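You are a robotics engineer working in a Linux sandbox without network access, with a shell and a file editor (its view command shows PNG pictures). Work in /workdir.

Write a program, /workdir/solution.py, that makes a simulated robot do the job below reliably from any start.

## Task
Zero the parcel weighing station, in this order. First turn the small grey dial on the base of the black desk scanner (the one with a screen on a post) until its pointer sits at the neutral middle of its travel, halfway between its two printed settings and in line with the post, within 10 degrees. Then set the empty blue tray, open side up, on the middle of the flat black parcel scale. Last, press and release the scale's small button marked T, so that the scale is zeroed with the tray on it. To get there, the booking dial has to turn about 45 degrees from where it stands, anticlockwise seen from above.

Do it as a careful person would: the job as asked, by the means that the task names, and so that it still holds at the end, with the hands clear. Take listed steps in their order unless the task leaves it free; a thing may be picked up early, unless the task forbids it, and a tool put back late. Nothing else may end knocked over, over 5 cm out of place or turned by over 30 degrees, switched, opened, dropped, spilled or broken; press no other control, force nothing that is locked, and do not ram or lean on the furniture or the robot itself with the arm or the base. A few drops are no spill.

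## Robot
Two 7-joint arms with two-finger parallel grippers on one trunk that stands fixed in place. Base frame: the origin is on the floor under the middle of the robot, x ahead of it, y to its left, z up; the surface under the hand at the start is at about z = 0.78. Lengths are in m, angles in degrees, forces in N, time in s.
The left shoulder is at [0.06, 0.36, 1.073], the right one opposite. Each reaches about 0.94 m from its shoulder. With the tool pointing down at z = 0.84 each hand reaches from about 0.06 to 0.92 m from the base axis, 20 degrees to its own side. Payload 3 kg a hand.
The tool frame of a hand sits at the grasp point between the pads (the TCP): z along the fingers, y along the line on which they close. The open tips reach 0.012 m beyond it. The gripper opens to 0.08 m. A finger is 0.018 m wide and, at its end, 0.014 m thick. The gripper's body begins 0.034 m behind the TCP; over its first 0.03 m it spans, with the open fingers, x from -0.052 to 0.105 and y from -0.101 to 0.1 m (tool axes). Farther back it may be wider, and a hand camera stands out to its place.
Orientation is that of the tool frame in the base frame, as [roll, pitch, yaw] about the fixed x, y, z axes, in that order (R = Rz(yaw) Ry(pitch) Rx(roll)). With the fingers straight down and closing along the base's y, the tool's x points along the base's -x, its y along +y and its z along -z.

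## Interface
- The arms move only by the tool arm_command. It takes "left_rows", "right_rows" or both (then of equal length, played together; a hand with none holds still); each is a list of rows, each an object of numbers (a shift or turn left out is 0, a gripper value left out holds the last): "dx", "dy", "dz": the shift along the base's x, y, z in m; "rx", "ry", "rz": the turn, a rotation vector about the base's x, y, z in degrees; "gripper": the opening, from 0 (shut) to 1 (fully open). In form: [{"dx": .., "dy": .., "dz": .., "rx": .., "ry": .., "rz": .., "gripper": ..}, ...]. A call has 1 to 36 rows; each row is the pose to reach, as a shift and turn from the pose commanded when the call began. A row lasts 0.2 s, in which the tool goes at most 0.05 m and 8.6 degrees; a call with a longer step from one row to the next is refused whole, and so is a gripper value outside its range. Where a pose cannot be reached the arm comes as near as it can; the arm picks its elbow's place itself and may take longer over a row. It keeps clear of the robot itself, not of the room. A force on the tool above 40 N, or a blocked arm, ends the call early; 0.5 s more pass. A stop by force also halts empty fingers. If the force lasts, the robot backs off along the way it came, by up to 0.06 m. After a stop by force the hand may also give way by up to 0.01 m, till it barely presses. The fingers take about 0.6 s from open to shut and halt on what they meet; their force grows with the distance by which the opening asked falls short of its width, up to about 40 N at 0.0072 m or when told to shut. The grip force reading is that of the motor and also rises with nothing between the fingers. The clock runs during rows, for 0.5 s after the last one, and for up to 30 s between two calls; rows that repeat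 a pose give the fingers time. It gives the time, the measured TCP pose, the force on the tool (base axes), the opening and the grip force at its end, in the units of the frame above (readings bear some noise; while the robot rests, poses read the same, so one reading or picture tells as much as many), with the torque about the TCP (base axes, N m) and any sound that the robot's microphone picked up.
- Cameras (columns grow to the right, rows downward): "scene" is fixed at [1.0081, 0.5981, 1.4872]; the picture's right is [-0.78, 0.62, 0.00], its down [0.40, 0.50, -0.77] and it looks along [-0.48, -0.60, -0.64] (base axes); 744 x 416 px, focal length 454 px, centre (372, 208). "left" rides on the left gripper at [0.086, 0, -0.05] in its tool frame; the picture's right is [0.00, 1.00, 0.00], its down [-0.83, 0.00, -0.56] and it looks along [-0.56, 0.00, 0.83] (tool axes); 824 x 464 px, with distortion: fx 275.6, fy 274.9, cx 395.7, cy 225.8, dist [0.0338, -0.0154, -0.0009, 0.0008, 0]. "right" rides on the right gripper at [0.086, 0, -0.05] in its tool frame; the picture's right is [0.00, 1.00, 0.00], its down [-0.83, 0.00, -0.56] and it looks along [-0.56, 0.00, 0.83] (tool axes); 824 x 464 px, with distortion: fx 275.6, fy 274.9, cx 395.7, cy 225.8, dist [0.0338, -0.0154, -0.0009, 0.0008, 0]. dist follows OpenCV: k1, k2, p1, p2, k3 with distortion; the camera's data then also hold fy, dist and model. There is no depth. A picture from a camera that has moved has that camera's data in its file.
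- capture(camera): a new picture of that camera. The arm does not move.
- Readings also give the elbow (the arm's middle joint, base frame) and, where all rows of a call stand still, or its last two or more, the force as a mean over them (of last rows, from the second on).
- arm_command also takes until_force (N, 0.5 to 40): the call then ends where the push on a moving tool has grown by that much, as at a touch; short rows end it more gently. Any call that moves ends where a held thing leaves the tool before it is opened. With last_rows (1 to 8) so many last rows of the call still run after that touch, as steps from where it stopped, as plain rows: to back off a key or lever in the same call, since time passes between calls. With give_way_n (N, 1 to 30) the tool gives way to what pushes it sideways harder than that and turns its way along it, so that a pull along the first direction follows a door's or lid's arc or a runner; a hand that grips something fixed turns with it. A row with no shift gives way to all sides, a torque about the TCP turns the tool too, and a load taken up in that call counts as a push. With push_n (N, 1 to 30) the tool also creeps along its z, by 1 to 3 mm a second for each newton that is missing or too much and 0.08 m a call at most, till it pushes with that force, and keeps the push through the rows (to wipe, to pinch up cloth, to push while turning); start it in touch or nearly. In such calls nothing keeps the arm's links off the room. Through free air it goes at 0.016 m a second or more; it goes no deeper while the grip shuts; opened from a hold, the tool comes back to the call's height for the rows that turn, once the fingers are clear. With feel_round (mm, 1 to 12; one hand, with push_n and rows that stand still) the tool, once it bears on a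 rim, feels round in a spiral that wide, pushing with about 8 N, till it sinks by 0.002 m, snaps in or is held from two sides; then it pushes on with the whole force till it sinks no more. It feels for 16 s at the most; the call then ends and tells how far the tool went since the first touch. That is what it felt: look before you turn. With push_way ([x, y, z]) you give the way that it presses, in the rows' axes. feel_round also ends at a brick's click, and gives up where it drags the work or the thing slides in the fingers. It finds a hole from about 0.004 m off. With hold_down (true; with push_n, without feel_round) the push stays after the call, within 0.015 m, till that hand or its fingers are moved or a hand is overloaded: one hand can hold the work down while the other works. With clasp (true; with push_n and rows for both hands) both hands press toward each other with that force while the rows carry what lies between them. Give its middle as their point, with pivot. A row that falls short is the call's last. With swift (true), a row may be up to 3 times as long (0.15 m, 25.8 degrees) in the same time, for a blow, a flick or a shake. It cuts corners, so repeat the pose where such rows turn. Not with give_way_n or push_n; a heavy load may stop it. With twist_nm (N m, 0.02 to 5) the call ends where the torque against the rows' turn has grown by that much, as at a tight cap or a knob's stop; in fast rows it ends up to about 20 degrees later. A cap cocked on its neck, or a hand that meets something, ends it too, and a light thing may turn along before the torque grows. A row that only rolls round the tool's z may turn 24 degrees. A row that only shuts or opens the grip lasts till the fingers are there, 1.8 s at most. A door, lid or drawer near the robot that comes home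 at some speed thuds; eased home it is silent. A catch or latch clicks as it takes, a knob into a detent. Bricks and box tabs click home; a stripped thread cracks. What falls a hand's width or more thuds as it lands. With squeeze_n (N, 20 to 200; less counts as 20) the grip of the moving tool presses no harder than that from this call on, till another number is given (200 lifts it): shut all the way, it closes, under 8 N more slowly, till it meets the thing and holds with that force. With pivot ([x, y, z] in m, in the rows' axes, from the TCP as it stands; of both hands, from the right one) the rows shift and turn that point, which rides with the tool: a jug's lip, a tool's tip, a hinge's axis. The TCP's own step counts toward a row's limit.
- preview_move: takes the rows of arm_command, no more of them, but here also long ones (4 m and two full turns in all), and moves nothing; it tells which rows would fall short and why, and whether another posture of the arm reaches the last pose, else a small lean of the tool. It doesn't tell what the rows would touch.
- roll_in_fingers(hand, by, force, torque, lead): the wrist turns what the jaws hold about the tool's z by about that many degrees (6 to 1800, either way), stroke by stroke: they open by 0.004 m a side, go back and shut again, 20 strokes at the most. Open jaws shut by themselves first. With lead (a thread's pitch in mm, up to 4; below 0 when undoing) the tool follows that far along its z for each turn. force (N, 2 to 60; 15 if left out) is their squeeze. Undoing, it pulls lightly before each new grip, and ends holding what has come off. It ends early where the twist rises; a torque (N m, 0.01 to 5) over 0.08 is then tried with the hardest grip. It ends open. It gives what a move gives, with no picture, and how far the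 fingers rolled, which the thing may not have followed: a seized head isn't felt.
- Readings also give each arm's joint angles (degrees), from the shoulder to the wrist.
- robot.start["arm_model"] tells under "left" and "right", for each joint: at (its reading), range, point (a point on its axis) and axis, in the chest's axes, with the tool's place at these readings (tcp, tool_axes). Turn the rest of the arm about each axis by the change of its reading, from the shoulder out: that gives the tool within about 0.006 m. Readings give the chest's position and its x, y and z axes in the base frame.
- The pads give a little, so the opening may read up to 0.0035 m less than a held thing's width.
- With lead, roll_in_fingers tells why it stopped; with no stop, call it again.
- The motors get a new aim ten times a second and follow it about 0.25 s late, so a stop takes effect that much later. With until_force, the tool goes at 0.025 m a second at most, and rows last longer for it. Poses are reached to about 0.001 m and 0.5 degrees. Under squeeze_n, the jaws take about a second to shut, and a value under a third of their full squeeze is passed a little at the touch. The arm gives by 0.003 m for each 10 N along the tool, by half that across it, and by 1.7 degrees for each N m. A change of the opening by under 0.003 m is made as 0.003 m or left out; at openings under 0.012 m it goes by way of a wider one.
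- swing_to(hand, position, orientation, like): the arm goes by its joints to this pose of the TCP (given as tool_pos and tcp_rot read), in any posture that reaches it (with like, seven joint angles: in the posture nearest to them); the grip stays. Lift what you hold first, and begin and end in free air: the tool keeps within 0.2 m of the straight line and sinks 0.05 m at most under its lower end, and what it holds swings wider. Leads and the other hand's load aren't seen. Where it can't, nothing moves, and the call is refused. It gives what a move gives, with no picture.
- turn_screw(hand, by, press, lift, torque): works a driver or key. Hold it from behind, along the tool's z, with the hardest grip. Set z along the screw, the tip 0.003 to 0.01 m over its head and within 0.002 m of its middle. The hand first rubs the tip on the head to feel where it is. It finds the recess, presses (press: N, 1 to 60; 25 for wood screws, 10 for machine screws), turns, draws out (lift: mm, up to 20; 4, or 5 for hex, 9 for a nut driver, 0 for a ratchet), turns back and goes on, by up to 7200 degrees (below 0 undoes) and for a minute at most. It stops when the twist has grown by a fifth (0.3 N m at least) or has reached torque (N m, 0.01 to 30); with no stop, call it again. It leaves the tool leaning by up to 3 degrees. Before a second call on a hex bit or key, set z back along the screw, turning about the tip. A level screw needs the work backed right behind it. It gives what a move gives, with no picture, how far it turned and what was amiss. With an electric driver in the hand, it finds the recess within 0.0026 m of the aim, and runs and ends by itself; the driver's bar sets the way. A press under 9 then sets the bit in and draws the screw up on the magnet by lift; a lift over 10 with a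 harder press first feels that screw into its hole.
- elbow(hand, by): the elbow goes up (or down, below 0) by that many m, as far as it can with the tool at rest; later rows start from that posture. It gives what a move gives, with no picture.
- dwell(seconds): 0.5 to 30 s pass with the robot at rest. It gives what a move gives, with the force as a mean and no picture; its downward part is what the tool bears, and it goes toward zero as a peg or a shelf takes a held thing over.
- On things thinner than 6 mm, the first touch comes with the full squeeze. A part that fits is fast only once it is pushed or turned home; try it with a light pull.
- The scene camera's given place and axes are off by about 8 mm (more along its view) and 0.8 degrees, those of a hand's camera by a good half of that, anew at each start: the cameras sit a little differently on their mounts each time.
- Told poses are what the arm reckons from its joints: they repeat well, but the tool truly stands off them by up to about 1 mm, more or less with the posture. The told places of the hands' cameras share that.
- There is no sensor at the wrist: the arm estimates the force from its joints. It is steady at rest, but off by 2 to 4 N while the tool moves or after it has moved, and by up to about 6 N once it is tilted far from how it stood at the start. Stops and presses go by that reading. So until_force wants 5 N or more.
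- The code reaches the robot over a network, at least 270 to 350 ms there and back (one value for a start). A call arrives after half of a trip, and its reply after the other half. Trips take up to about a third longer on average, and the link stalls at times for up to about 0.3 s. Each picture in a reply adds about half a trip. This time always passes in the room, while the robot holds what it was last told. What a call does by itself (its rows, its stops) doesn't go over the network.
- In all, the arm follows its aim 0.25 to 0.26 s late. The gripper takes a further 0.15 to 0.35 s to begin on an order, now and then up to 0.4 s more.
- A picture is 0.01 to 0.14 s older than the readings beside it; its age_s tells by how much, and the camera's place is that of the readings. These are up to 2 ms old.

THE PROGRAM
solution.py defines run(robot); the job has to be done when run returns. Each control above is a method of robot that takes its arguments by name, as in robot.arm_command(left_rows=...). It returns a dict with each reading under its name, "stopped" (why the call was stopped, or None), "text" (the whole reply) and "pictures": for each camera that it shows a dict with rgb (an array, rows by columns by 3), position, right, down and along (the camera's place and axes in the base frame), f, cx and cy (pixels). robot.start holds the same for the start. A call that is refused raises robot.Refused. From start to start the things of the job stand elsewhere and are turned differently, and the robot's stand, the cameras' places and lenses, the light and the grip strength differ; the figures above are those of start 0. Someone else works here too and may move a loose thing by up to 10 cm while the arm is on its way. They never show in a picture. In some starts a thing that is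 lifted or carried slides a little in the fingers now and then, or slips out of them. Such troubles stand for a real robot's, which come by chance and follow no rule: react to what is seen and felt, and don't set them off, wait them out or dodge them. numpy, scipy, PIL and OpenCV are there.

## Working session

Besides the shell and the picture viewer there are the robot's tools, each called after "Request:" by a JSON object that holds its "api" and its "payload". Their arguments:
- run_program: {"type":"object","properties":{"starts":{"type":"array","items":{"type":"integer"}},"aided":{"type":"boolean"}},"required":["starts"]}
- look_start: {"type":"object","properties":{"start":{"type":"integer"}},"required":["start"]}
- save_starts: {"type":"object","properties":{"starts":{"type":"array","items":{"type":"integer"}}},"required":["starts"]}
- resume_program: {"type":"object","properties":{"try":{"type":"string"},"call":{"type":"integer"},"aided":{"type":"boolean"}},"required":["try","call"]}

Start 0 reads:
t: 0.0
left_tool_pos: [0.505, 0.3551, 1.128]
left_tcp_rot: [-180.0, 0.1, -179.8]
left_wrist_force: [0.0, 0.0, 0.0]
left_torque: [0.0, 0.0, 0.0]
left_gripper_width: 0.08
left_grip_force: 0.0
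left_joint angles: [0.8, -20.0, -0.2, 131.4, -0.1, 68.5, 0.9]
left_elbow: [0.0291, 0.361, 1.3981]
right_tool_pos: [0.5576, -0.1495, 1.1495]
right_tcp_rot: [-180.0, 0.0, 180.0]
right_wrist_force: [0.0, 0.0, 0.0]
right_torque: [0.0, 0.0, 0.0]
right_gripper_width: 0.08
right_grip_force: 0.0
right_joint angles: [17.9, -3.8, 4.9, 111.4, 0.3, 72.5, 22.7]
right_elbow: [0.116, -0.3349, 1.3939]
chest position: [-0.0001, -0.0001, 1.0729]
chest axes: [[1.0, -0.0002, 0.0], [0.0002, 1.0, 0.0], [0.0, 0.0, 1.0]]
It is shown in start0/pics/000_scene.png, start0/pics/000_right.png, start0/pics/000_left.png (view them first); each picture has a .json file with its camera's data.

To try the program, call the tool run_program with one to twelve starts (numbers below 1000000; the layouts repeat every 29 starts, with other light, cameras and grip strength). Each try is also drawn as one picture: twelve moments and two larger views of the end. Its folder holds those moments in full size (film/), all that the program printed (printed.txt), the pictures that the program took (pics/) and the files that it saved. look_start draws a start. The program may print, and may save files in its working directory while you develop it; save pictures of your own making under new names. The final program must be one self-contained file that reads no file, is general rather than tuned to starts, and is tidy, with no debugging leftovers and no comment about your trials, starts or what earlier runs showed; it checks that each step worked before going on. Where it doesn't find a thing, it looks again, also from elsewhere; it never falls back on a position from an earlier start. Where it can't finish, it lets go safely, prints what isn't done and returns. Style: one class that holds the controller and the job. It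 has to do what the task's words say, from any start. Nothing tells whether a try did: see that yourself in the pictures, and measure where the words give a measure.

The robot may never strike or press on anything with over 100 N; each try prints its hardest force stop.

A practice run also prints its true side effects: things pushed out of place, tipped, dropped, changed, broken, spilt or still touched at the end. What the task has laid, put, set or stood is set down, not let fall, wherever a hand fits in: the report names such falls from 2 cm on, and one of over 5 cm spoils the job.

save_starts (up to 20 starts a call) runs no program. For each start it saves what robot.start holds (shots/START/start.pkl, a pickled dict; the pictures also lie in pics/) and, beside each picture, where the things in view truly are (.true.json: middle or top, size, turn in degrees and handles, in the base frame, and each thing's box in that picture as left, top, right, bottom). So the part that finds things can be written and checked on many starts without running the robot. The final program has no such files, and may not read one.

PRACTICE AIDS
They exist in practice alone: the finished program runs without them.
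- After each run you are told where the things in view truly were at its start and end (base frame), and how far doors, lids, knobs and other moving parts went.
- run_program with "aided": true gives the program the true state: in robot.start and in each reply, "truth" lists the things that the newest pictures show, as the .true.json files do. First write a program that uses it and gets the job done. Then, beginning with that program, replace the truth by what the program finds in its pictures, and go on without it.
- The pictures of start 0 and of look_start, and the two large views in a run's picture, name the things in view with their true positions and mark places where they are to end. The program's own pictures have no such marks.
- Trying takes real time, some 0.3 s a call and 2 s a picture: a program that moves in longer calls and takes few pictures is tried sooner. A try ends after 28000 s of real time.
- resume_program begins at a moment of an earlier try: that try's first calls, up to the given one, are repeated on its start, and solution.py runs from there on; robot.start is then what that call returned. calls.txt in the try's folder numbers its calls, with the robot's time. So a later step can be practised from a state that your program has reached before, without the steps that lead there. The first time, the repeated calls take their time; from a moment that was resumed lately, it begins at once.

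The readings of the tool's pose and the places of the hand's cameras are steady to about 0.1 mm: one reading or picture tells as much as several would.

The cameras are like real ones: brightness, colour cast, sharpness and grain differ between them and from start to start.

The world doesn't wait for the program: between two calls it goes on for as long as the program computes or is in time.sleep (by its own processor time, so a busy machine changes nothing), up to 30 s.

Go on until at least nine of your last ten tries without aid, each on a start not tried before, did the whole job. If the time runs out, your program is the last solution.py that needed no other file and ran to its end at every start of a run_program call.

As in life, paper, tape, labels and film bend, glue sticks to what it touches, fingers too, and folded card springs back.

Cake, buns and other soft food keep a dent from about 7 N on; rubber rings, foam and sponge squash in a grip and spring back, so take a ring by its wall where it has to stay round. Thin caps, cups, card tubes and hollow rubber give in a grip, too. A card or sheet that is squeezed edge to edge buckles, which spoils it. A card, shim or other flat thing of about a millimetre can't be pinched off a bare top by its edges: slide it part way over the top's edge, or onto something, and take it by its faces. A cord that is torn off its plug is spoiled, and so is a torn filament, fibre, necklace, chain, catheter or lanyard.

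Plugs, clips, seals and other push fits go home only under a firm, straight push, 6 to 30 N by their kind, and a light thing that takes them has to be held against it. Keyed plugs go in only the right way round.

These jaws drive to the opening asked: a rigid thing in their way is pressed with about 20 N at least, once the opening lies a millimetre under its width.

```bash
cd /workdir; ls -laR . | head -60; cat start0/pics/*.json; nproc; python3 -V; python3 -c "import cv2, scipy, numpy; print(cv2.__version__, scipy.__version__, numpy.__version__)"
```

```text
.:
total 16
drwxr-xr-x  4 agent agent 4096 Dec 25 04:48 .
drwxr-xr-x 22 root  root  4096 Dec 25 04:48 ..
drwxr-xr-x  2 agent agent 4096 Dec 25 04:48 pics
drwxr-xr-x  3 agent agent 4096 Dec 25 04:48 start0

./pics:
total 8
drwxr-xr-x 2 agent agent 4096 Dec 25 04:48 .
drwxr-xr-x 4 agent agent 4096 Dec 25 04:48 ..

./start0:
total 12
drwxr-xr-x 3 agent agent 4096 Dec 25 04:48 .
drwxr-xr-x 4 agent agent 4096 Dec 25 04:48 ..
drwxr-xr-x 2 agent agent 4096 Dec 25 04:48 pics

./start0/pics:
total 1528
drwxr-xr-x 2 agent agent   4096 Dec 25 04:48 .
drwxr-xr-x 3 agent agent   4096 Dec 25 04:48 ..
-rw-r--r-- 1 agent agent    273 Jan  1  1970 000_left.json
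-rw-r--r-- 1 agent agent 487532 Jan  1  1970 000_left.png
-rw-r--r-- 1 agent agent    274 Jan  1  1970 000_right.json
-rw-r--r-- 1 agent agent 557657 Jan  1  1970 000_right.png
-rw-r--r-- 1 agent agent    197 Jan  1  1970 000_scene.json
-rw-r--r-- 1 agent agent 488751 Jan  1  1970 000_scene.png
{"position": [0.4198, 0.3544, 1.1789], "right": [-0.0029, 1.0, -0.0015], "down": [0.826, 0.0032, 0.5637], "along": [0.5637, 0.0003, -0.826], "f": 275.6, "cx": 395.7, "cy": 225.8, "fy": 274.9, "dist": [0.0338, -0.0154, -0.0009, 0.0008, 0], "model": "radial", "age_s": 0.046}{"position": [0.4718, -0.1491, 1.1998], "right": [0.0012, 1.0, -0.0017], "down": [0.8268, -0.0, 0.5625], "along": [0.5625, -0.0021, -0.8268], "f": 275.6, "cx": 395.7, "cy": 225.8, "fy": 274.9, "dist": [0.0338, -0.0154, -0.0009, 0.0008, 0], "model": "radial", "age_s": 0.025}{"position": [1.0081, 0.5981, 1.4872], "right": [-0.7808, 0.6248, 0.0], "down": [0.3994, 0.4991, -0.769], "along": [-0.4805, -0.6004, -0.6393], "f": 454.4, "cx": 372.0, "cy": 208.0, "age_s": 0.055}2
Python 3.13.15
4.12.0 1.16.1 2.3.5
```

View /workdir/start0/pics/000_scene.png

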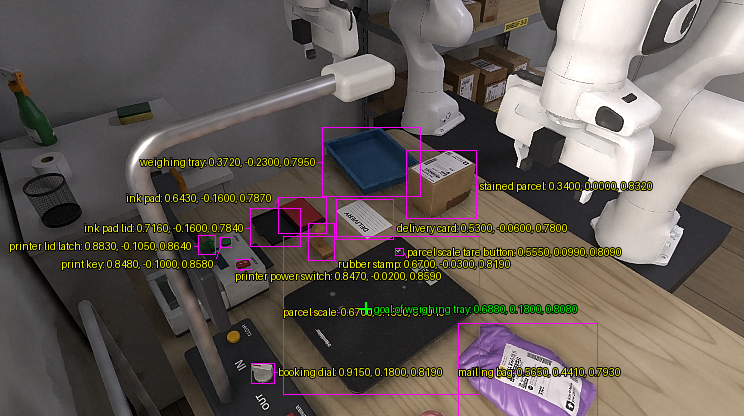

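View /workdir/start0/pics/000_right.png

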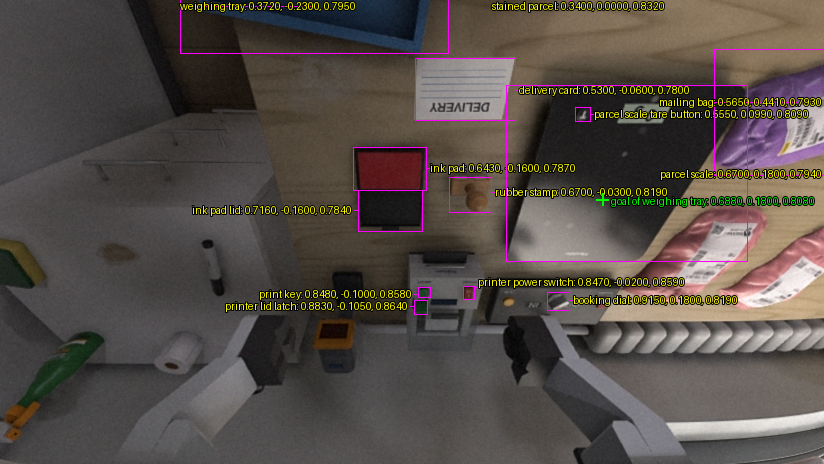

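View /workdir/start0/pics/000_left.png

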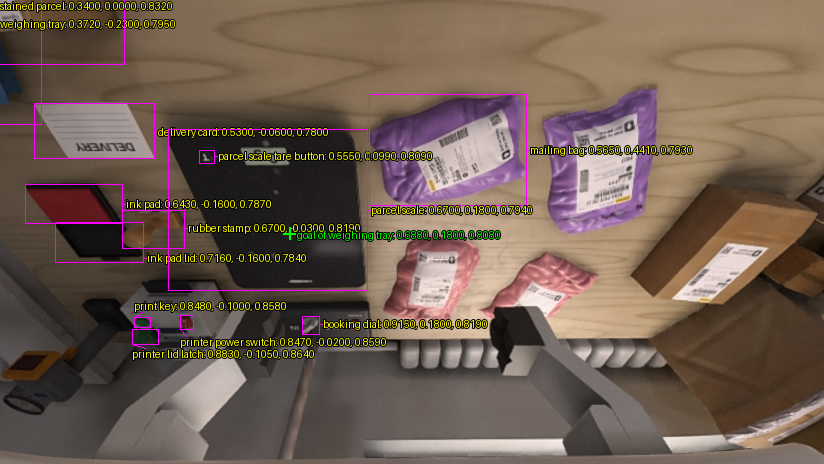

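Request:
{"api": "save_starts", "payload": {"starts": [0,1,2,3,4,5,6,7,8,9,10,11,12,13,14,15,16,17,18,19]}}

```text
shots/0: start.pkl, pics/000_scene.true.json, pics/000_right.true.json, pics/000_left.true.json
shots/1: start.pkl, pics/000_scene.true.json, pics/000_right.true.json, pics/000_left.true.json
shots/2: start.pkl, pics/000_scene.true.json, pics/000_right.true.json, pics/000_left.true.json
shots/3: start.pkl, pics/000_scene.true.json, pics/000_right.true.json, pics/000_left.true.json
shots/4: start.pkl, pics/000_scene.true.json, pics/000_right.true.json, pics/000_left.true.json
shots/5: start.pkl, pics/000_scene.true.json, pics/000_right.true.json, pics/000_left.true.json
shots/6: start.pkl, pics/000_scene.true.json, pics/000_right.true.json, pics/000_left.true.json
shots/7: start.pkl, pics/000_scene.true.json, pics/000_right.true.json, pics/000_left.true.json
shots/8: start.pkl, pics/000_scene.true.json, pics/000_right.true.json, pics/000_left.true.json
shots/9: start.pkl, pics/000_scene.true.json, pics/000_right.true.json, pics/000_left.true.json
shots/10: start.pkl, pics/000_scene.true.json, pics/000_right.true.json, pics/000_left.true.json
shots/11: start.pkl, pics/000_scene.true.json, pics/000_right.true.json, pics/000_left.true.json
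shots/12: start.pkl, pics/000_scene.true.json, pics/000_right.true.json, pics/000_left.true.json
shots/13: start.pkl, pics/000_scene.true.json, pics/000_right.true.json, pics/000_left.true.json
shots/14: start.pkl, pics/000_scene.true.json, pics/000_right.true.json, pics/000_left.true.json
shots/15: start.pkl, pics/000_scene.true.json, pics/000_right.true.json, pics/000_left.true.json
shots/16: start.pkl, pics/000_scene.true.json, pics/000_right.true.json, pics/000_left.true.json
shots/17: start.pkl, pics/000_scene.true.json, pics/000_right.true.json, pics/000_left.true.json
shots/18: start.pkl, pics/000_scene.true.json, pics/000_right.true.json, pics/000_left.true.json
shots/19: start.pkl, pics/000_scene.true.json, pics/000_right.true.json, pics/000_left.true.json
```

```bash
cd /workdir; ls shots/0 shots/0/pics; cat shots/0/pics/000_scene.true.json; echo; python3 -c "
import pickle
d=pickle.load(open('shots/0/start.pkl','rb'))
for k,v in d.items():
    if k=='pictures':
        for c,p in v.items(): print(c,{a:(b.shape if hasattr(b,'shape') else b) for a,b in p.items()})
    else: print(k,repr(v))
"
```

```text
shots/0:
pics
start.pkl

shots/0/pics:
000_left.json
000_left.png
000_left.true.json
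000_right.json
000_right.png
000_right.true.json
000_scene.json
000_scene.png
000_scene.true.json
{"time_s": 0.0, "things": [{"name": "booking dial", "centre": [0.915, 0.18, 0.819], "handles": [[0.915, 0.18, 0.825]], "moves": "turns", "axis": [0.0, 0.0, -1.0], "pivot": [0.915, 0.18, 0.811], "now": 45.0, "shut_open": [-45.0, 45.0], "box": [251, 363, 274, 383]}, {"name": "weighing tray", "centre": [0.372, -0.23, 0.795], "size": [0.25, 0.19, 0.03], "yaw": -99.0, "tilt": 0, "foot_top_z": [0.78, 0.81], "box": [322, 127, 420, 196]}, {"name": "parcel scale pan", "top": [0.688, 0.18, 0.808], "size": [0.226, 0.22], "yaw": -90.0}, {"name": "parcel scale tare button", "centre": [0.555, 0.099, 0.809], "handles": [[0.555, 0.099, 0.811]], "moves": "slides", "axis": [0.0, 0.0, -1.0], "now": -0.0, "shut_open": [0.0, 0.002], "box": [395, 248, 403, 255]}, {"name": "mailing bag", "centre": [0.565, 0.441, 0.793], "size": [0.154, 0.216, 0.026], "yaw": -164.0, "tilt": 0, "foot_top_z": [0.78, 0.806], "box": [458, 323, 597, 416]}, {"name": "ink pad", "centre": [0.643, -0.16, 0.787], "size": [0.11, 0.071, 0.013], "yaw": -90.0, "tilt": 0, "foot_top_z": [0.78, 0.793], "box": [278, 197, 326, 233]}, {"name": "rubber stamp", "centre": [0.67, -0.03, 0.819], "size": [0.062, 0.032, 0.078], "yaw": -90.0, "tilt": 0, "foot_top_z": [0.78, 0.858], "handles": [[0.67, -0.03, 0.841]], "box": [308, 223, 334, 260]}, {"name": "delivery card", "centre": [0.53, -0.06, 0.78], "size": [0.127, 0.076, 0.0], "yaw": -90.0, "tilt": 0, "foot_top_z": [0.78, 0.78], "box": [336, 199, 393, 239]}, {"name": "ink pad lid", "centre": [0.716, -0.16, 0.784], "handles": [[0.756, -0.16, 0.79]], "moves": "turns", "axis": [0.0, 1.0, 0.0], "pivot": [0.68, -0.16, 0.788], "now": 178.0, "shut_open": [0.0, 178.0], "box": [250, 208, 300, 246]},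 {"name": "parcel scale", "centre": [0.67, 0.18, 0.794], "size": [0.25, 0.3, 0.028], "yaw": -90.0, "tilt": 0, "foot_top_z": [0.78, 0.808], "box": [283, 236, 479, 394]}, {"name": "stained parcel", "centre": [0.34, 0.0, 0.832], "size": [0.09, 0.14, 0.105], "yaw": -90.0, "tilt": 0, "foot_top_z": [0.78, 0.885], "box": [406, 150, 476, 218]}, {"name": "print key", "centre": [0.848, -0.1, 0.858], "moves": "slides", "axis": [0.0, 0.0, -1.0], "now": -0.0, "shut_open": [0.0, 0.003], "box": [220, 237, 231, 247]}, {"name": "printer power switch", "centre": [0.847, -0.02, 0.859], "moves": "turns", "axis": [0.0, 1.0, 0.0], "pivot": [0.848, -0.02, 0.857], "now": -12.0, "shut_open": [-12.0, 12.0], "box": [235, 259, 251, 269]}, {"name": "printer lid latch", "centre": [0.883, -0.105, 0.864], "handles": [[0.876, -0.105, 0.875]], "moves": "slides", "axis": [-1.0, 0.0, 0.0], "now": -0.0, "shut_open": [0.0, 0.006], "box": [198, 235, 215, 254]}]}
stopped None
text 't: 0.0\nleft_tool_pos: [0.505, 0.3551, 1.128]\nleft_tcp_rot: [-180.0, 0.1, -179.8]\nleft_wrist_force: [0.0, 0.0, 0.0]\nleft_torque: [0.0, 0.0, 0.0]\nleft_gripper_width: 0.08\nleft_grip_force: 0.0\nleft_joint angles: [0.8, -20.0, -0.2, 131.4, -0.1, 68.5, 0.9]\nleft_elbow: [0.0291, 0.361, 1.3981]\nright_tool_pos: [0.5576, -0.1495, 1.1495]\nright_tcp_rot: [-180.0, 0.0, 180.0]\nright_wrist_force: [0.0, 0.0, 0.0]\nright_torque: [0.0, 0.0, 0.0]\nright_gripper_width: 0.08\nright_grip_force: 0.0\nright_joint angles: [17.9, -3.8, 4.9, 111.4, 0.3, 72.5, 22.7]\nright_elbow: [0.116, -0.3349, 1.3939]\nchest position: [-0.0001, -0.0001, 1.0729]\nchest axes: [[1.0, -0.0002, 0.0], [0.0002, 1.0, 0.0], [0.0, 0.0, 1.0]]'
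t 0.0
left_tool_pos [0.505, 0.3551, 1.128]
left_tcp_rot [-180.0, 0.1, -179.8]
left_wrist_force [0.0, 0.0, 0.0]
left_torque [0.0, 0.0, 0.0]
left_gripper_width 0.08
left_grip_force 0.0
left_joint angles [0.8, -20.0, -0.2, 131.4, -0.1, 68.5, 0.9]
left_elbow [0.0291, 0.361, 1.3981]
right_tool_pos [0.5576, -0.1495, 1.1495]
right_tcp_rot [-180.0, 0.0, 180.0]
right_wrist_force [0.0, 0.0, 0.0]
right_torque [0.0, 0.0, 0.0]
right_gripper_width 0.08
right_grip_force 0.0
right_joint angles [17.9, -3.8, 4.9, 111.4, 0.3, 72.5, 22.7]
right_elbow [0.116, -0.3349, 1.3939]
chest position [-0.0001, -0.0001, 1.0729]
chest axes [[1.0, -0.0002, 0.0], [0.0002, 1.0, 0.0], [0.0, 0.0, 1.0]]
scene {'position': (3,), 'right': (3,), 'down': (3,), 'along': (3,), 'f': 454.4, 'cx': 372.0, 'cy': 208.0, 'age_s': 0.055, 'rgb': (416, 744, 3)}
right {'position': (3,), 'right': (3,), 'down': (3,), 'along': (3,), 'f': 275.6, 'cx': 395.7, 'cy': 225.8, 'fy': 274.9, 'dist': (5,), 'model': 'radial', 'age_s': 0.025, 'rgb': (464, 824, 3)}
left {'position': (3,), 'right': (3,), 'down': (3,), 'along': (3,), 'f': 275.6, 'cx': 395.7, 'cy': 225.8, 'fy': 274.9, 'dist': (5,), 'model': 'radial', 'age_s': 0.046, 'rgb': (464, 824, 3)}
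arm_model {'left': {'at': [0.82, -20.04, -0.19, 131.43, -0.05, 68.54, 0.9], 'range': [[-164.0, 164.0], [-99.0, 99.0], [-164.0, 164.0], [6.0, 174.0], [-164.0, 164.0], [-33.0, 179.0], [-209.0, 119.0]], 'point': [[0.06, 0.36, 0.0], [0.06, 0.36, 0.0], [-0.0483, 0.3616, 0.2969], [0.0292, 0.3607, 0.3251], [0.4168, 0.3563, 0.2619], [0.4168, 0.3563, 0.2619], [0.505, 0.3552, 0.155]], 'axis': [[0.0, 0.0, -1.0], [0.0143, 0.9999, 0.0], [0.3426, -0.0049, -0.9395], [0.0113, 0.9999, -0.0011], [-0.931, 0.0109, 0.3648], [0.0116, 0.9999, -0.0003], [-0.0011, 0.0003, 1.0]], 'slides': [False, False, False, False, False, False, False], 'tcp': [0.5051, 0.3552, 0.055], 'tool_axes': [[-1.0, -0.0041, -0.0011], [-0.0041, 1.0, -0.0003], [0.0011, -0.0003, -1.0]]}, 'right': {'at': [17.87, -3.8, 4.92, 111.37, 0.33, 72.45, 22.69], 'range': [[-164.0, 164.0], [-99.0, 99.0], [-164.0, 164.0], [6.0, 174.0], [-164.0, 164.0], [-33.0, 179.0], [-209.0, 119.0]], 'point': [[0.06, -0.36, 0.0], [0.06, -0.36, 0.0], [0.0401, -0.3664, 0.3153], [0.1159, -0.3345, 0.3208], [0.4765, -0.1833, 0.2834], [0.4765, -0.1833, 0.2834], [0.5576, -0.1494, 0.1764]], 'axis': [[0.0, 0.0, 1.0], [-0.3069, 0.9517, 0.0], [-0.0631, -0.0204, 0.9978], [-0.3873, 0.9219, -0.0057], [0.8796, 0.3676, -0.302], [-0.3857, 0.9226, -0.0002], [-0.0004, -0.0004, -1.0]], 'slides': [False, False, False, False, False, False, False], 'tcp': [0.5576, -0.1494, 0.0764], 'tool_axes': [[-1.0, 0.0001, 0.0004], [0.0001, 1.0, -0.0004], [-0.0004, -0.0004, -1.0]]}}
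```

Request:
{"api": "save_starts", "payload": {"starts": [20,21,22,23,24,25,26,27,28,29,30,31,32,33,34,35,36,37,38,39]}}

```text
shots/20: start.pkl, pics/000_scene.true.json, pics/000_right.true.json, pics/000_left.true.json
shots/21: start.pkl, pics/000_scene.true.json, pics/000_right.true.json, pics/000_left.true.json
shots/22: start.pkl, pics/000_scene.true.json, pics/000_right.true.json, pics/000_left.true.json
shots/23: start.pkl, pics/000_scene.true.json, pics/000_right.true.json, pics/000_left.true.json
shots/24: start.pkl, pics/000_scene.true.json, pics/000_right.true.json, pics/000_left.true.json
shots/25: start.pkl, pics/000_scene.true.json, pics/000_right.true.json, pics/000_left.true.json
shots/26: start.pkl, pics/000_scene.true.json, pics/000_right.true.json, pics/000_left.true.json
shots/27: start.pkl, pics/000_scene.true.json, pics/000_right.true.json, pics/000_left.true.json
shots/28: start.pkl, pics/000_scene.true.json, pics/000_right.true.json, pics/000_left.true.json
shots/29: start.pkl, pics/000_scene.true.json, pics/000_right.true.json, pics/000_left.true.json
shots/30: start.pkl, pics/000_scene.true.json, pics/000_right.true.json, pics/000_left.true.json
shots/31: start.pkl, pics/000_scene.true.json, pics/000_right.true.json, pics/000_left.true.json
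shots/32: start.pkl, pics/000_scene.true.json, pics/000_right.true.json, pics/000_left.true.json
shots/33: start.pkl, pics/000_scene.true.json, pics/000_right.true.json, pics/000_left.true.json
shots/34: start.pkl, pics/000_scene.true.json, pics/000_right.true.json, pics/000_left.true.json
shots/35: start.pkl, pics/000_scene.true.json, pics/000_right.true.json, pics/000_left.true.json
shots/36: start.pkl, pics/000_scene.true.json, pics/000_right.true.json, pics/000_left.true.json
shots/37: start.pkl, pics/000_scene.true.json, pics/000_right.true.json, pics/000_left.true.json
shots/38: start.pkl, pics/000_scene.true.json, pics/000_right.true.json, pics/000_left.true.json
shots/39: start.pkl, pics/000_scene.true.json, pics/000_right.true.json, pics/000_left.true.json
```

```bash
cd /workdir; cat > /tmp/tab.py <<'E'
import json,pickle,glob,numpy as np
for s in range(40):
    T={}
    for c in ['scene','left','right']:
        for t in json.load(open(f'shots/{s}/pics/000_{c}.true.json'))['things']:
            T.setdefault(t['name'],t)
    d=pickle.load(open(f'shots/{s}/start.pkl','rb'))
    g=lambda n,k: T[n].get(k) if n in T else None
    print(s,'dial',g('booking dial','centre'),g('booking dial','now'),'tray',g('weighing tray','centre'),g('weighing tray','yaw'),g('weighing tray','size'),'pan',g('parcel scale pan','top'),g('parcel scale pan','yaw'),'btn',g('parcel scale tare button','centre'),'parcel',g('stained parcel','centre'))
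    print('     L',d['left_tool_pos'],'R',d['right_tool_pos'],'chest',d['chest position'],d['chest axes'][0],'cam',d['pictures']['scene']['position'])
E
python3 /tmp/tab.py
```

```text
0 dial [0.915, 0.18, 0.819] 45.0 tray [0.372, -0.23, 0.795] -99.0 [0.25, 0.19, 0.03] pan [0.688, 0.18, 0.808] -90.0 btn [0.555, 0.099, 0.809] parcel [0.34, 0.0, 0.832]
     L [0.505, 0.3551, 1.128] R [0.5576, -0.1495, 1.1495] chest [-0.0001, -0.0001, 1.0729] [1.0, -0.0002, 0.0] cam [1.0081 0.5981 1.4872]
1 dial [0.965, 0.18, 0.819] 45.0 tray [0.401, -0.248, 0.795] -100.0 [0.25, 0.19, 0.03] pan [0.738, 0.18, 0.808] -90.0 btn [0.605, 0.099, 0.809] parcel [0.39, 0.0, 0.832]
     L [0.5853, 0.3351, 1.117] R [0.5737, -0.2113, 1.1063] chest [0.0002, 0.0, 1.0729] [1.0, -0.0002, 0.0] cam [ 1.0412 -0.6951  1.439 ]
2 dial [0.965, 0.23, 0.819] 45.0 tray [0.365, -0.17, 0.795] -175.0 [0.25, 0.19, 0.03] pan [0.738, 0.23, 0.808] -90.0 btn [0.605, 0.149, 0.809] parcel [0.39, 0.05, 0.832]
     L [0.4283, 0.31, 1.0892] R [0.6404, -0.1106, 1.0803] chest [-0.0001, -0.0001, 1.073] [1.0, -0.0002, 0.0] cam [0.8921 0.7328 1.5287]
3 dial [0.915, 0.23, 0.819] 45.0 tray [0.316, -0.133, 0.795] 164.0 [0.25, 0.19, 0.03] pan [0.688, 0.23, 0.808] -90.0 btn [0.555, 0.149, 0.809] parcel [0.34, 0.05, 0.832]
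     L [0.5541, 0.4185, 1.1705] R [0.5348, -0.0708, 1.1273] chest [0.0001, 0.0001, 1.0729] [1.0, 0.0, 0.0] cam [0.8198 0.5648 1.7314]
4 dial [0.915, 0.23, 0.819] 45.0 tray [0.287, -0.166, 0.795] -53.0 [0.25, 0.19, 0.03] pan [0.688, 0.23, 0.808] -90.0 btn [0.555, 0.149, 0.809] parcel [0.34, 0.05, 0.832]
     L [0.4509, 0.2846, 1.128] R [0.4064, -0.0555, 1.0935] chest [0.0, -0.0001, 1.073] [1.0, 0.0, 0.0] cam [ 1.0349 -0.1616  1.7677]
5 dial [0.915, 0.18, 0.819] 45.0 tray [0.351, -0.216, 0.795] 11.0 [0.25, 0.19, 0.03] pan [0.688, 0.18, 0.808] -90.0 btn [0.555, 0.099, 0.809] parcel [0.34, 0.0, 0.832]
     L [0.5463, 0.3686, 1.1237] R [0.6088, -0.1344, 1.1411] chest [0.0001, -0.0002, 1.0731] [1.0, -0.0002, 0.0] cam [ 0.9523 -0.663   1.4404]
6 dial [0.915, 0.18, 0.819] 45.0 tray [0.321, -0.264, 0.795] 4.0 [0.25, 0.19, 0.03] pan [0.688, 0.18, 0.808] -90.0 btn [0.555, 0.099, 0.809] parcel [0.34, 0.0, 0.832]
     L [0.5701, 0.357, 1.0949] R [0.5524, -0.1994, 1.154] chest [-0.0001, 0.0002, 1.073] [1.0, -0.0002, 0.0] cam [ 0.6798 -0.7667  1.5331]
7 dial [0.915, 0.23, 0.819] 45.0 tray [0.39, -0.184, 0.795] 1.0 [0.25, 0.19, 0.03] pan [0.688, 0.23, 0.808] -90.0 btn [0.555, 0.149, 0.809] parcel [0.34, 0.05, 0.832]
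     L [0.4527, 0.3263, 1.1436] R [0.6699, -0.18, 1.1788] chest [0.0001, -0.0001, 1.073] [1.0, -0.0002, 0.0] cam [ 0.5057 -0.7047  1.5414]
8 dial [0.915, 0.23, 0.819] 45.0 tray [0.313, -0.172, 0.795] -162.0 [0.25, 0.19, 0.03] pan [0.688, 0.23, 0.808] -90.0 btn [0.555, 0.149, 0.809] parcel [0.34, 0.05, 0.832]
     L [0.4623, 0.3287, 1.0938] R [0.4814, -0.0588, 1.1796] chest [-0.0001, -0.0, 1.073] [1.0, -0.0002, 0.0] cam [ 0.9787 -0.544   1.5865]
9 dial [0.915, 0.18, 0.819] 45.0 tray [0.329, -0.169, 0.795] 7.0 [0.25, 0.19, 0.03] pan [0.688, 0.18, 0.808] -90.0 btn [0.555, 0.099, 0.809] parcel None
     L [0.4718, 0.3433, 1.1776] R [0.6374, -0.1642, 1.0861] chest [0.0, 0.0, 1.0731] [1.0, -0.0002, 0.0] cam [0.9258 0.723  1.9773]
10 dial [0.915, 0.13, 0.819] 45.0 tray [0.324, -0.278, 0.795] -140.0 [0.25, 0.19, 0.03] pan [0.688, 0.13, 0.808] -90.0 btn [0.555, 0.049, 0.809] parcel [0.34, -0.05, 0.832]
     L [0.5211, 0.2524, 1.125] R [0.5534, -0.1805, 1.0955] chest [-0.0001, -0.0002, 1.0729] [1.0, -0.0002, 0.0] cam [ 0.9574 -0.7542  1.4985]
11 dial [0.915, 0.23, 0.819] 45.0 tray [0.38, -0.182, 0.795] 92.0 [0.25, 0.19, 0.03] pan [0.688, 0.23, 0.808] -90.0 btn [0.555, 0.149, 0.809] parcel [0.34, 0.05, 0.832]
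     L [0.5227, 0.2943, 1.1724] R [0.5204, -0.077, 1.1317] chest [-0.0, 0.0, 1.0729] [1.0, 0.0, 0.0] cam [ 0.9974 -0.6289  1.4638]
12 dial [0.965, 0.18, 0.819] 45.0 tray [0.376, -0.234, 0.795] -123.0 [0.25, 0.19, 0.03] pan [0.738, 0.18, 0.808] -90.0 btn [0.605, 0.099, 0.809] parcel [0.39, 0.0, 0.832]
     L [0.4937, 0.3249, 1.1199] R [0.665, -0.1448, 1.0827] chest [0.0001, 0.0001, 1.0729] [1.0, 0.0, 0.0] cam [ 0.9874 -0.5048  1.6912]
13 dial [0.965, 0.18, 0.819] 45.0 tray [0.357, -0.234, 0.795] 69.0 [0.25, 0.19, 0.03] pan [0.738, 0.18, 0.808] -90.0 btn [0.605, 0.099, 0.809] parcel None
     L [0.6234, 0.2921, 1.101] R [0.6442, -0.2389, 1.1679] chest [-0.0002, -0.0001, 1.0728] [1.0, -0.0002, 0.0] cam [ 1.0715 -0.6335  1.5376]
14 dial [0.915, 0.18, 0.819] 45.0 tray [0.331, -0.214, 0.795] -100.0 [0.25, 0.19, 0.03] pan [0.688, 0.18, 0.808] -90.0 btn [0.555, 0.099, 0.809] parcel [0.34, 0.0, 0.832]
     L [0.4956, 0.2942, 1.1304] R [0.5707, -0.1178, 1.1201] chest [-0.0, 0.0001, 1.073] [1.0, -0.0002, 0.0] cam [ 1.0601 -0.788   1.8849]
15 dial [0.915, 0.23, 0.819] 45.0 tray [0.395, -0.23, 0.795] -2.0 [0.25, 0.19, 0.03] pan [0.688, 0.23, 0.808] -90.0 btn [0.555, 0.149, 0.809] parcel [0.34, 0.05, 0.832]
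     L [0.5136, 0.2683, 1.126] R [0.5892, -0.1336, 1.136] chest [0.0002, -0.0001, 1.0732] [1.0, -0.0002, 0.0] cam [0.9454 0.6537 1.5123]
16 dial [0.915, 0.23, 0.819] 45.0 tray [0.308, -0.186, 0.795] 150.0 [0.25, 0.19, 0.03] pan [0.688, 0.23, 0.808] -90.0 btn [0.555, 0.149, 0.809] parcel [0.34, 0.05, 0.832]
     L [0.4533, 0.3289, 1.1723] R [0.5392, -0.1224, 1.1607] chest [0.0001, -0.0001, 1.0729] [1.0, -0.0002, 0.0] cam [0.8094 0.6646 1.6167]
17 dial [0.915, 0.23, 0.819] 45.0 tray [0.297, -0.223, 0.795] -3.0 [0.25, 0.19, 0.03] pan [0.688, 0.23, 0.808] -90.0 btn [0.555, 0.149, 0.809] parcel [0.34, 0.05, 0.832]
     L [0.562, 0.4032, 1.1437] R [0.4943, -0.1458, 1.1153] chest [-0.0001, 0.0001, 1.073] [1.0, -0.0002, 0.0] cam [ 0.9284 -0.3609  1.7603]
18 dial [0.915, 0.18, 0.819] 45.0 tray [0.289, -0.24, 0.795] -171.0 [0.25, 0.19, 0.03] pan [0.688, 0.18, 0.808] -90.0 btn [0.555, 0.099, 0.809] parcel [0.34, 0.0, 0.832]
     L [0.4941, 0.314, 1.1536] R [0.6129, -0.167, 1.0958] chest [0.0001, -0.0001, 1.073] [1.0, -0.0002, 0.0] cam [ 0.9945 -0.5094  1.6383]
19 dial [0.915, 0.18, 0.819] 45.0 tray [0.37, -0.234, 0.795] 175.0 [0.25, 0.19, 0.03] pan [0.688, 0.18, 0.808] -90.0 btn [0.555, 0.099, 0.809] parcel None
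     L [0.5765, 0.3499, 1.1824] R [0.6367, -0.1571, 1.0938] chest [-0.0, 0.0001, 1.0732] [1.0, -0.0002, 0.0] cam [ 0.8596 -0.6824  1.5032]
20 dial [0.915, 0.18, 0.819] 45.0 tray [0.344, -0.225, 0.795] -87.0 [0.25, 0.19, 0.03] pan [0.688, 0.18, 0.808] -90.0 btn [0.555, 0.099, 0.809] parcel [0.34, 0.0, 0.832]
     L [0.5368, 0.3733, 1.149] R [0.5874, -0.1231, 1.1137] chest [-0.0002, -0.0, 1.073] [1.0, -0.0002, 0.0] cam [0.9297 0.4207 1.7123]
21 dial [0.965, 0.23, 0.819] 45.0 tray [0.335, -0.172, 0.795] -175.0 [0.25, 0.19, 0.03] pan [0.738, 0.23, 0.808] -90.0 btn [0.605, 0.149, 0.809] parcel None
     L [0.5735, 0.354, 1.1165] R [0.6641, -0.0904, 1.1775] chest [-0.0, -0.0001, 1.0731] [1.0, -0.0002, 0.0] cam [ 0.4023 -0.7854  1.4673]
22 dial [0.915, 0.18, 0.819] 45.0 tray [0.341, -0.23, 0.795] 169.0 [0.25, 0.19, 0.03] pan [0.688, 0.18, 0.808] -90.0 btn [0.555, 0.099, 0.809] parcel [0.34, 0.0, 0.832]
     L [0.4804, 0.313, 1.1232] R [0.5619, -0.2016, 1.118] chest [-0.0001, 0.0001, 1.0731] [1.0, -0.0002, 0.0] cam [1.0196 0.7399 1.8932]
23 dial [0.965, 0.23, 0.819] 45.0 tray [0.382, -0.174, 0.795] 95.0 [0.25, 0.19, 0.03] pan [0.738, 0.23, 0.808] -90.0 btn [0.605, 0.149, 0.809] parcel [0.39, 0.05, 0.832]
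     L [0.5811, 0.3425, 1.1776] R [0.4953, -0.1477, 1.1126] chest [0.0001, -0.0, 1.0732] [1.0, -0.0002, 0.0] cam [ 1.057  -0.6232  1.4716]
24 dial [0.915, 0.18, 0.819] 45.0 tray [0.3, -0.234, 0.795] 113.0 [0.25, 0.19, 0.03] pan [0.688, 0.18, 0.808] -90.0 btn [0.555, 0.099, 0.809] parcel [0.34, 0.0, 0.832]
     L [0.6014, 0.3486, 1.1656] R [0.539, -0.1388, 1.129] chest [0.0001, -0.0001, 1.0731] [1.0, -0.0002, 0.0] cam [0.2303 0.7613 1.4843]
25 dial [0.965, 0.18, 0.819] 45.0 tray [0.335, -0.194, 0.795] -164.0 [0.25, 0.19, 0.03] pan [0.738, 0.18, 0.808] -90.0 btn [0.605, 0.099, 0.809] parcel [0.39, 0.0, 0.832]
     L [0.5568, 0.3765, 1.1287] R [0.6338, -0.2416, 1.0919] chest [-0.0001, 0.0, 1.0729] [1.0, -0.0002, 0.0] cam [1.0555 0.5795 1.557 ]
26 dial [0.915, 0.18, 0.819] 45.0 tray [0.29, -0.223, 0.795] -156.0 [0.25, 0.19, 0.03] pan [0.688, 0.18, 0.808] -90.0 btn [0.555, 0.099, 0.809] parcel None
     L [0.5764, 0.3501, 1.1217] R [0.6236, -0.1807, 1.131] chest [-0.0, -0.0, 1.0731] [1.0, -0.0002, 0.0] cam [ 0.6327 -0.812   1.481 ]
27 dial [0.915, 0.18, 0.819] 45.0 tray [0.417, -0.267, 0.795] 169.0 [0.25, 0.19, 0.03] pan [0.688, 0.18, 0.808] -90.0 btn [0.555, 0.099, 0.809] parcel [0.34, 0.0, 0.832]
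     L [0.557, 0.3647, 1.1733] R [0.5442, -0.1499, 1.1721] chest [-0.0001, -0.0001, 1.073] [1.0, 0.0, 0.0] cam [ 0.822  -0.7258  1.4824]
28 dial [0.915, 0.18, 0.819] 45.0 tray [0.279, -0.199, 0.795] 90.0 [0.25, 0.19, 0.03] pan [0.688, 0.18, 0.808] -90.0 btn [0.555, 0.099, 0.809] parcel [0.34, 0.0, 0.832]
     L [0.4925, 0.2331, 1.1691] R [0.5677, -0.104, 1.1223] chest [0.0002, -0.0, 1.0729] [1.0, -0.0002, 0.0] cam [0.9578 0.5678 1.5874]
29 dial [0.915, 0.18, 0.819] 45.0 tray [0.372, -0.23, 0.795] -99.0 [0.25, 0.19, 0.03] pan [0.688, 0.18, 0.808] -90.0 btn [0.555, 0.099, 0.809] parcel [0.34, 0.0, 0.832]
     L [0.504, 0.2274, 1.1046] R [0.5098, -0.1412, 1.1771] chest [-0.0, 0.0002, 1.0731] [1.0, -0.0002, 0.0] cam [ 1.0283 -0.2458  1.749 ]
30 dial [0.965, 0.18, 0.819] 45.0 tray [0.401, -0.248, 0.795] -100.0 [0.25, 0.19, 0.03] pan [0.738, 0.18, 0.808] -90.0 btn [0.605, 0.099, 0.809] parcel [0.39, 0.0, 0.832]
     L [0.5367, 0.2632, 1.1295] R [0.5954, -0.1744, 1.1355] chest [0.0003, -0.0001, 1.0729] [1.0, -0.0002, 0.0] cam [ 0.94   -0.6135  1.6496]
31 dial [0.965, 0.23, 0.819] 45.0 tray [0.365, -0.17, 0.795] -175.0 [0.25, 0.19, 0.03] pan [0.738, 0.23, 0.808] -90.0 btn [0.605, 0.149, 0.809] parcel [0.39, 0.05, 0.832]
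     L [0.5021, 0.3518, 1.1469] R [0.6324, -0.1166, 1.1256] chest [0.0, 0.0003, 1.0731] [1.0, -0.0002, 0.0] cam [ 0.9896 -0.5369  1.5973]
32 dial [0.915, 0.23, 0.819] 45.0 tray [0.316, -0.133, 0.795] 164.0 [0.25, 0.19, 0.03] pan [0.688, 0.23, 0.808] -90.0 btn [0.555, 0.149, 0.809] parcel [0.34, 0.05, 0.832]
     L [0.536, 0.3458, 1.1798] R [0.5241, -0.1189, 1.1618] chest [0.0, 0.0001, 1.073] [1.0, 0.0, 0.0] cam [0.0729 0.7381 1.4734]
33 dial [0.915, 0.23, 0.819] 45.0 tray [0.287, -0.166, 0.795] -53.0 [0.25, 0.19, 0.03] pan [0.688, 0.23, 0.808] -90.0 btn [0.555, 0.149, 0.809] parcel [0.34, 0.05, 0.832]
     L [0.4732, 0.2918, 1.095] R [0.5817, -0.1805, 1.1297] chest [-0.0001, 0.0001, 1.073] [1.0, -0.0002, 0.0] cam [ 0.8332 -0.7132  1.5312]
34 dial [0.915, 0.18, 0.819] 45.0 tray [0.351, -0.216, 0.795] 11.0 [0.25, 0.19, 0.03] pan [0.688, 0.18, 0.808] -90.0 btn [0.555, 0.099, 0.809] parcel [0.34, 0.0, 0.832]
     L [0.5559, 0.2798, 1.1403] R [0.4942, -0.191, 1.1736] chest [-0.0, -0.0002, 1.0729] [1.0, 0.0, 0.0] cam [0.9453 0.621  2.0185]
35 dial [0.915, 0.18, 0.819] 45.0 tray [0.321, -0.264, 0.795] 4.0 [0.25, 0.19, 0.03] pan [0.688, 0.18, 0.808] -90.0 btn [0.555, 0.099, 0.809] parcel [0.34, 0.0, 0.832]
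     L [0.4459, 0.2591, 1.1367] R [0.6086, -0.2434, 1.1795] chest [-0.0001, 0.0001, 1.0731] [1.0, 0.0, 0.0] cam [0.8317 0.566  1.652 ]
36 dial [0.915, 0.23, 0.819] 45.0 tray [0.39, -0.184, 0.795] 1.0 [0.25, 0.19, 0.03] pan [0.688, 0.23, 0.808] -90.0 btn [0.555, 0.149, 0.809] parcel [0.34, 0.05, 0.832]
     L [0.5114, 0.3534, 1.1709] R [0.4075, -0.0496, 1.1022] chest [-0.0001, -0.0, 1.0729] [1.0, 0.0, 0.0] cam [ 1.062  -0.459   1.5495]
37 dial [0.915, 0.23, 0.819] 45.0 tray [0.313, -0.172, 0.795] -162.0 [0.25, 0.19, 0.03] pan [0.688, 0.23, 0.808] -90.0 btn [0.555, 0.149, 0.809] parcel [0.34, 0.05, 0.832]
     L [0.5453, 0.3916, 1.1002] R [0.4059, -0.0643, 1.1055] chest [0.0001, 0.0, 1.0732] [1.0, 0.0, 0.0] cam [ 0.3885 -0.6802  1.5881]
38 dial [0.915, 0.18, 0.819] 45.0 tray [0.329, -0.169, 0.795] 7.0 [0.25, 0.19, 0.03] pan [0.688, 0.18, 0.808] -90.0 btn [0.555, 0.099, 0.809] parcel [0.34, 0.0, 0.832]
     L [0.4575, 0.2376, 1.122] R [0.5265, -0.1531, 1.15] chest [0.0002, -0.0002, 1.073] [1.0, 0.0, 0.0] cam [ 0.9806 -0.6509  1.4468]
39 dial [0.915, 0.13, 0.819] 45.0 tray [0.324, -0.278, 0.795] -140.0 [0.25, 0.19, 0.03] pan [0.688, 0.13, 0.808] -90.0 btn [0.555, 0.049, 0.809] parcel None
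     L [0.6048, 0.2532, 1.1235] R [0.604, -0.1675, 1.178] chest [-0.0002, -0.0, 1.073] [1.0, -0.0002, 0.0] cam [ 0.5581 -0.9162  1.4655]
```

```bash
cd /workdir; mkdir -p v; cat > /tmp/mont.py <<'E'
import cv2,numpy as np,sys
def mont(files,cols,out,scale=1.0):
    ims=[cv2.imread(f) for f in files]
    ims=[cv2.resize(i,None,fx=scale,fy=scale,interpolation=cv2.INTER_AREA) for i in ims]
    h=max(i.shape[0] for i in ims);w=max(i.shape[1] for i in ims)
    rows=(len(ims)+cols-1)//cols
    M=np.zeros((rows*h,cols*w,3),np.uint8)
    for k,i in enumerate(ims):
        M[(k//cols)*h:(k//cols)*h+i.shape[0],(k%cols)*w:(k%cols)*w+i.shape[1]]=i
    cv2.imwrite(out,M)
if __name__=='__main__':
    mont([f'shots/{s}/pics/000_scene.png' for s in range(1,10)],3,'v/a.png',0.9)
    mont([f'shots/{s}/pics/000_left.png' for s in range(1,10)],3,'v/b.png',0.8)
E
python3 /tmp/mont.py
```

```text
(no output)
```

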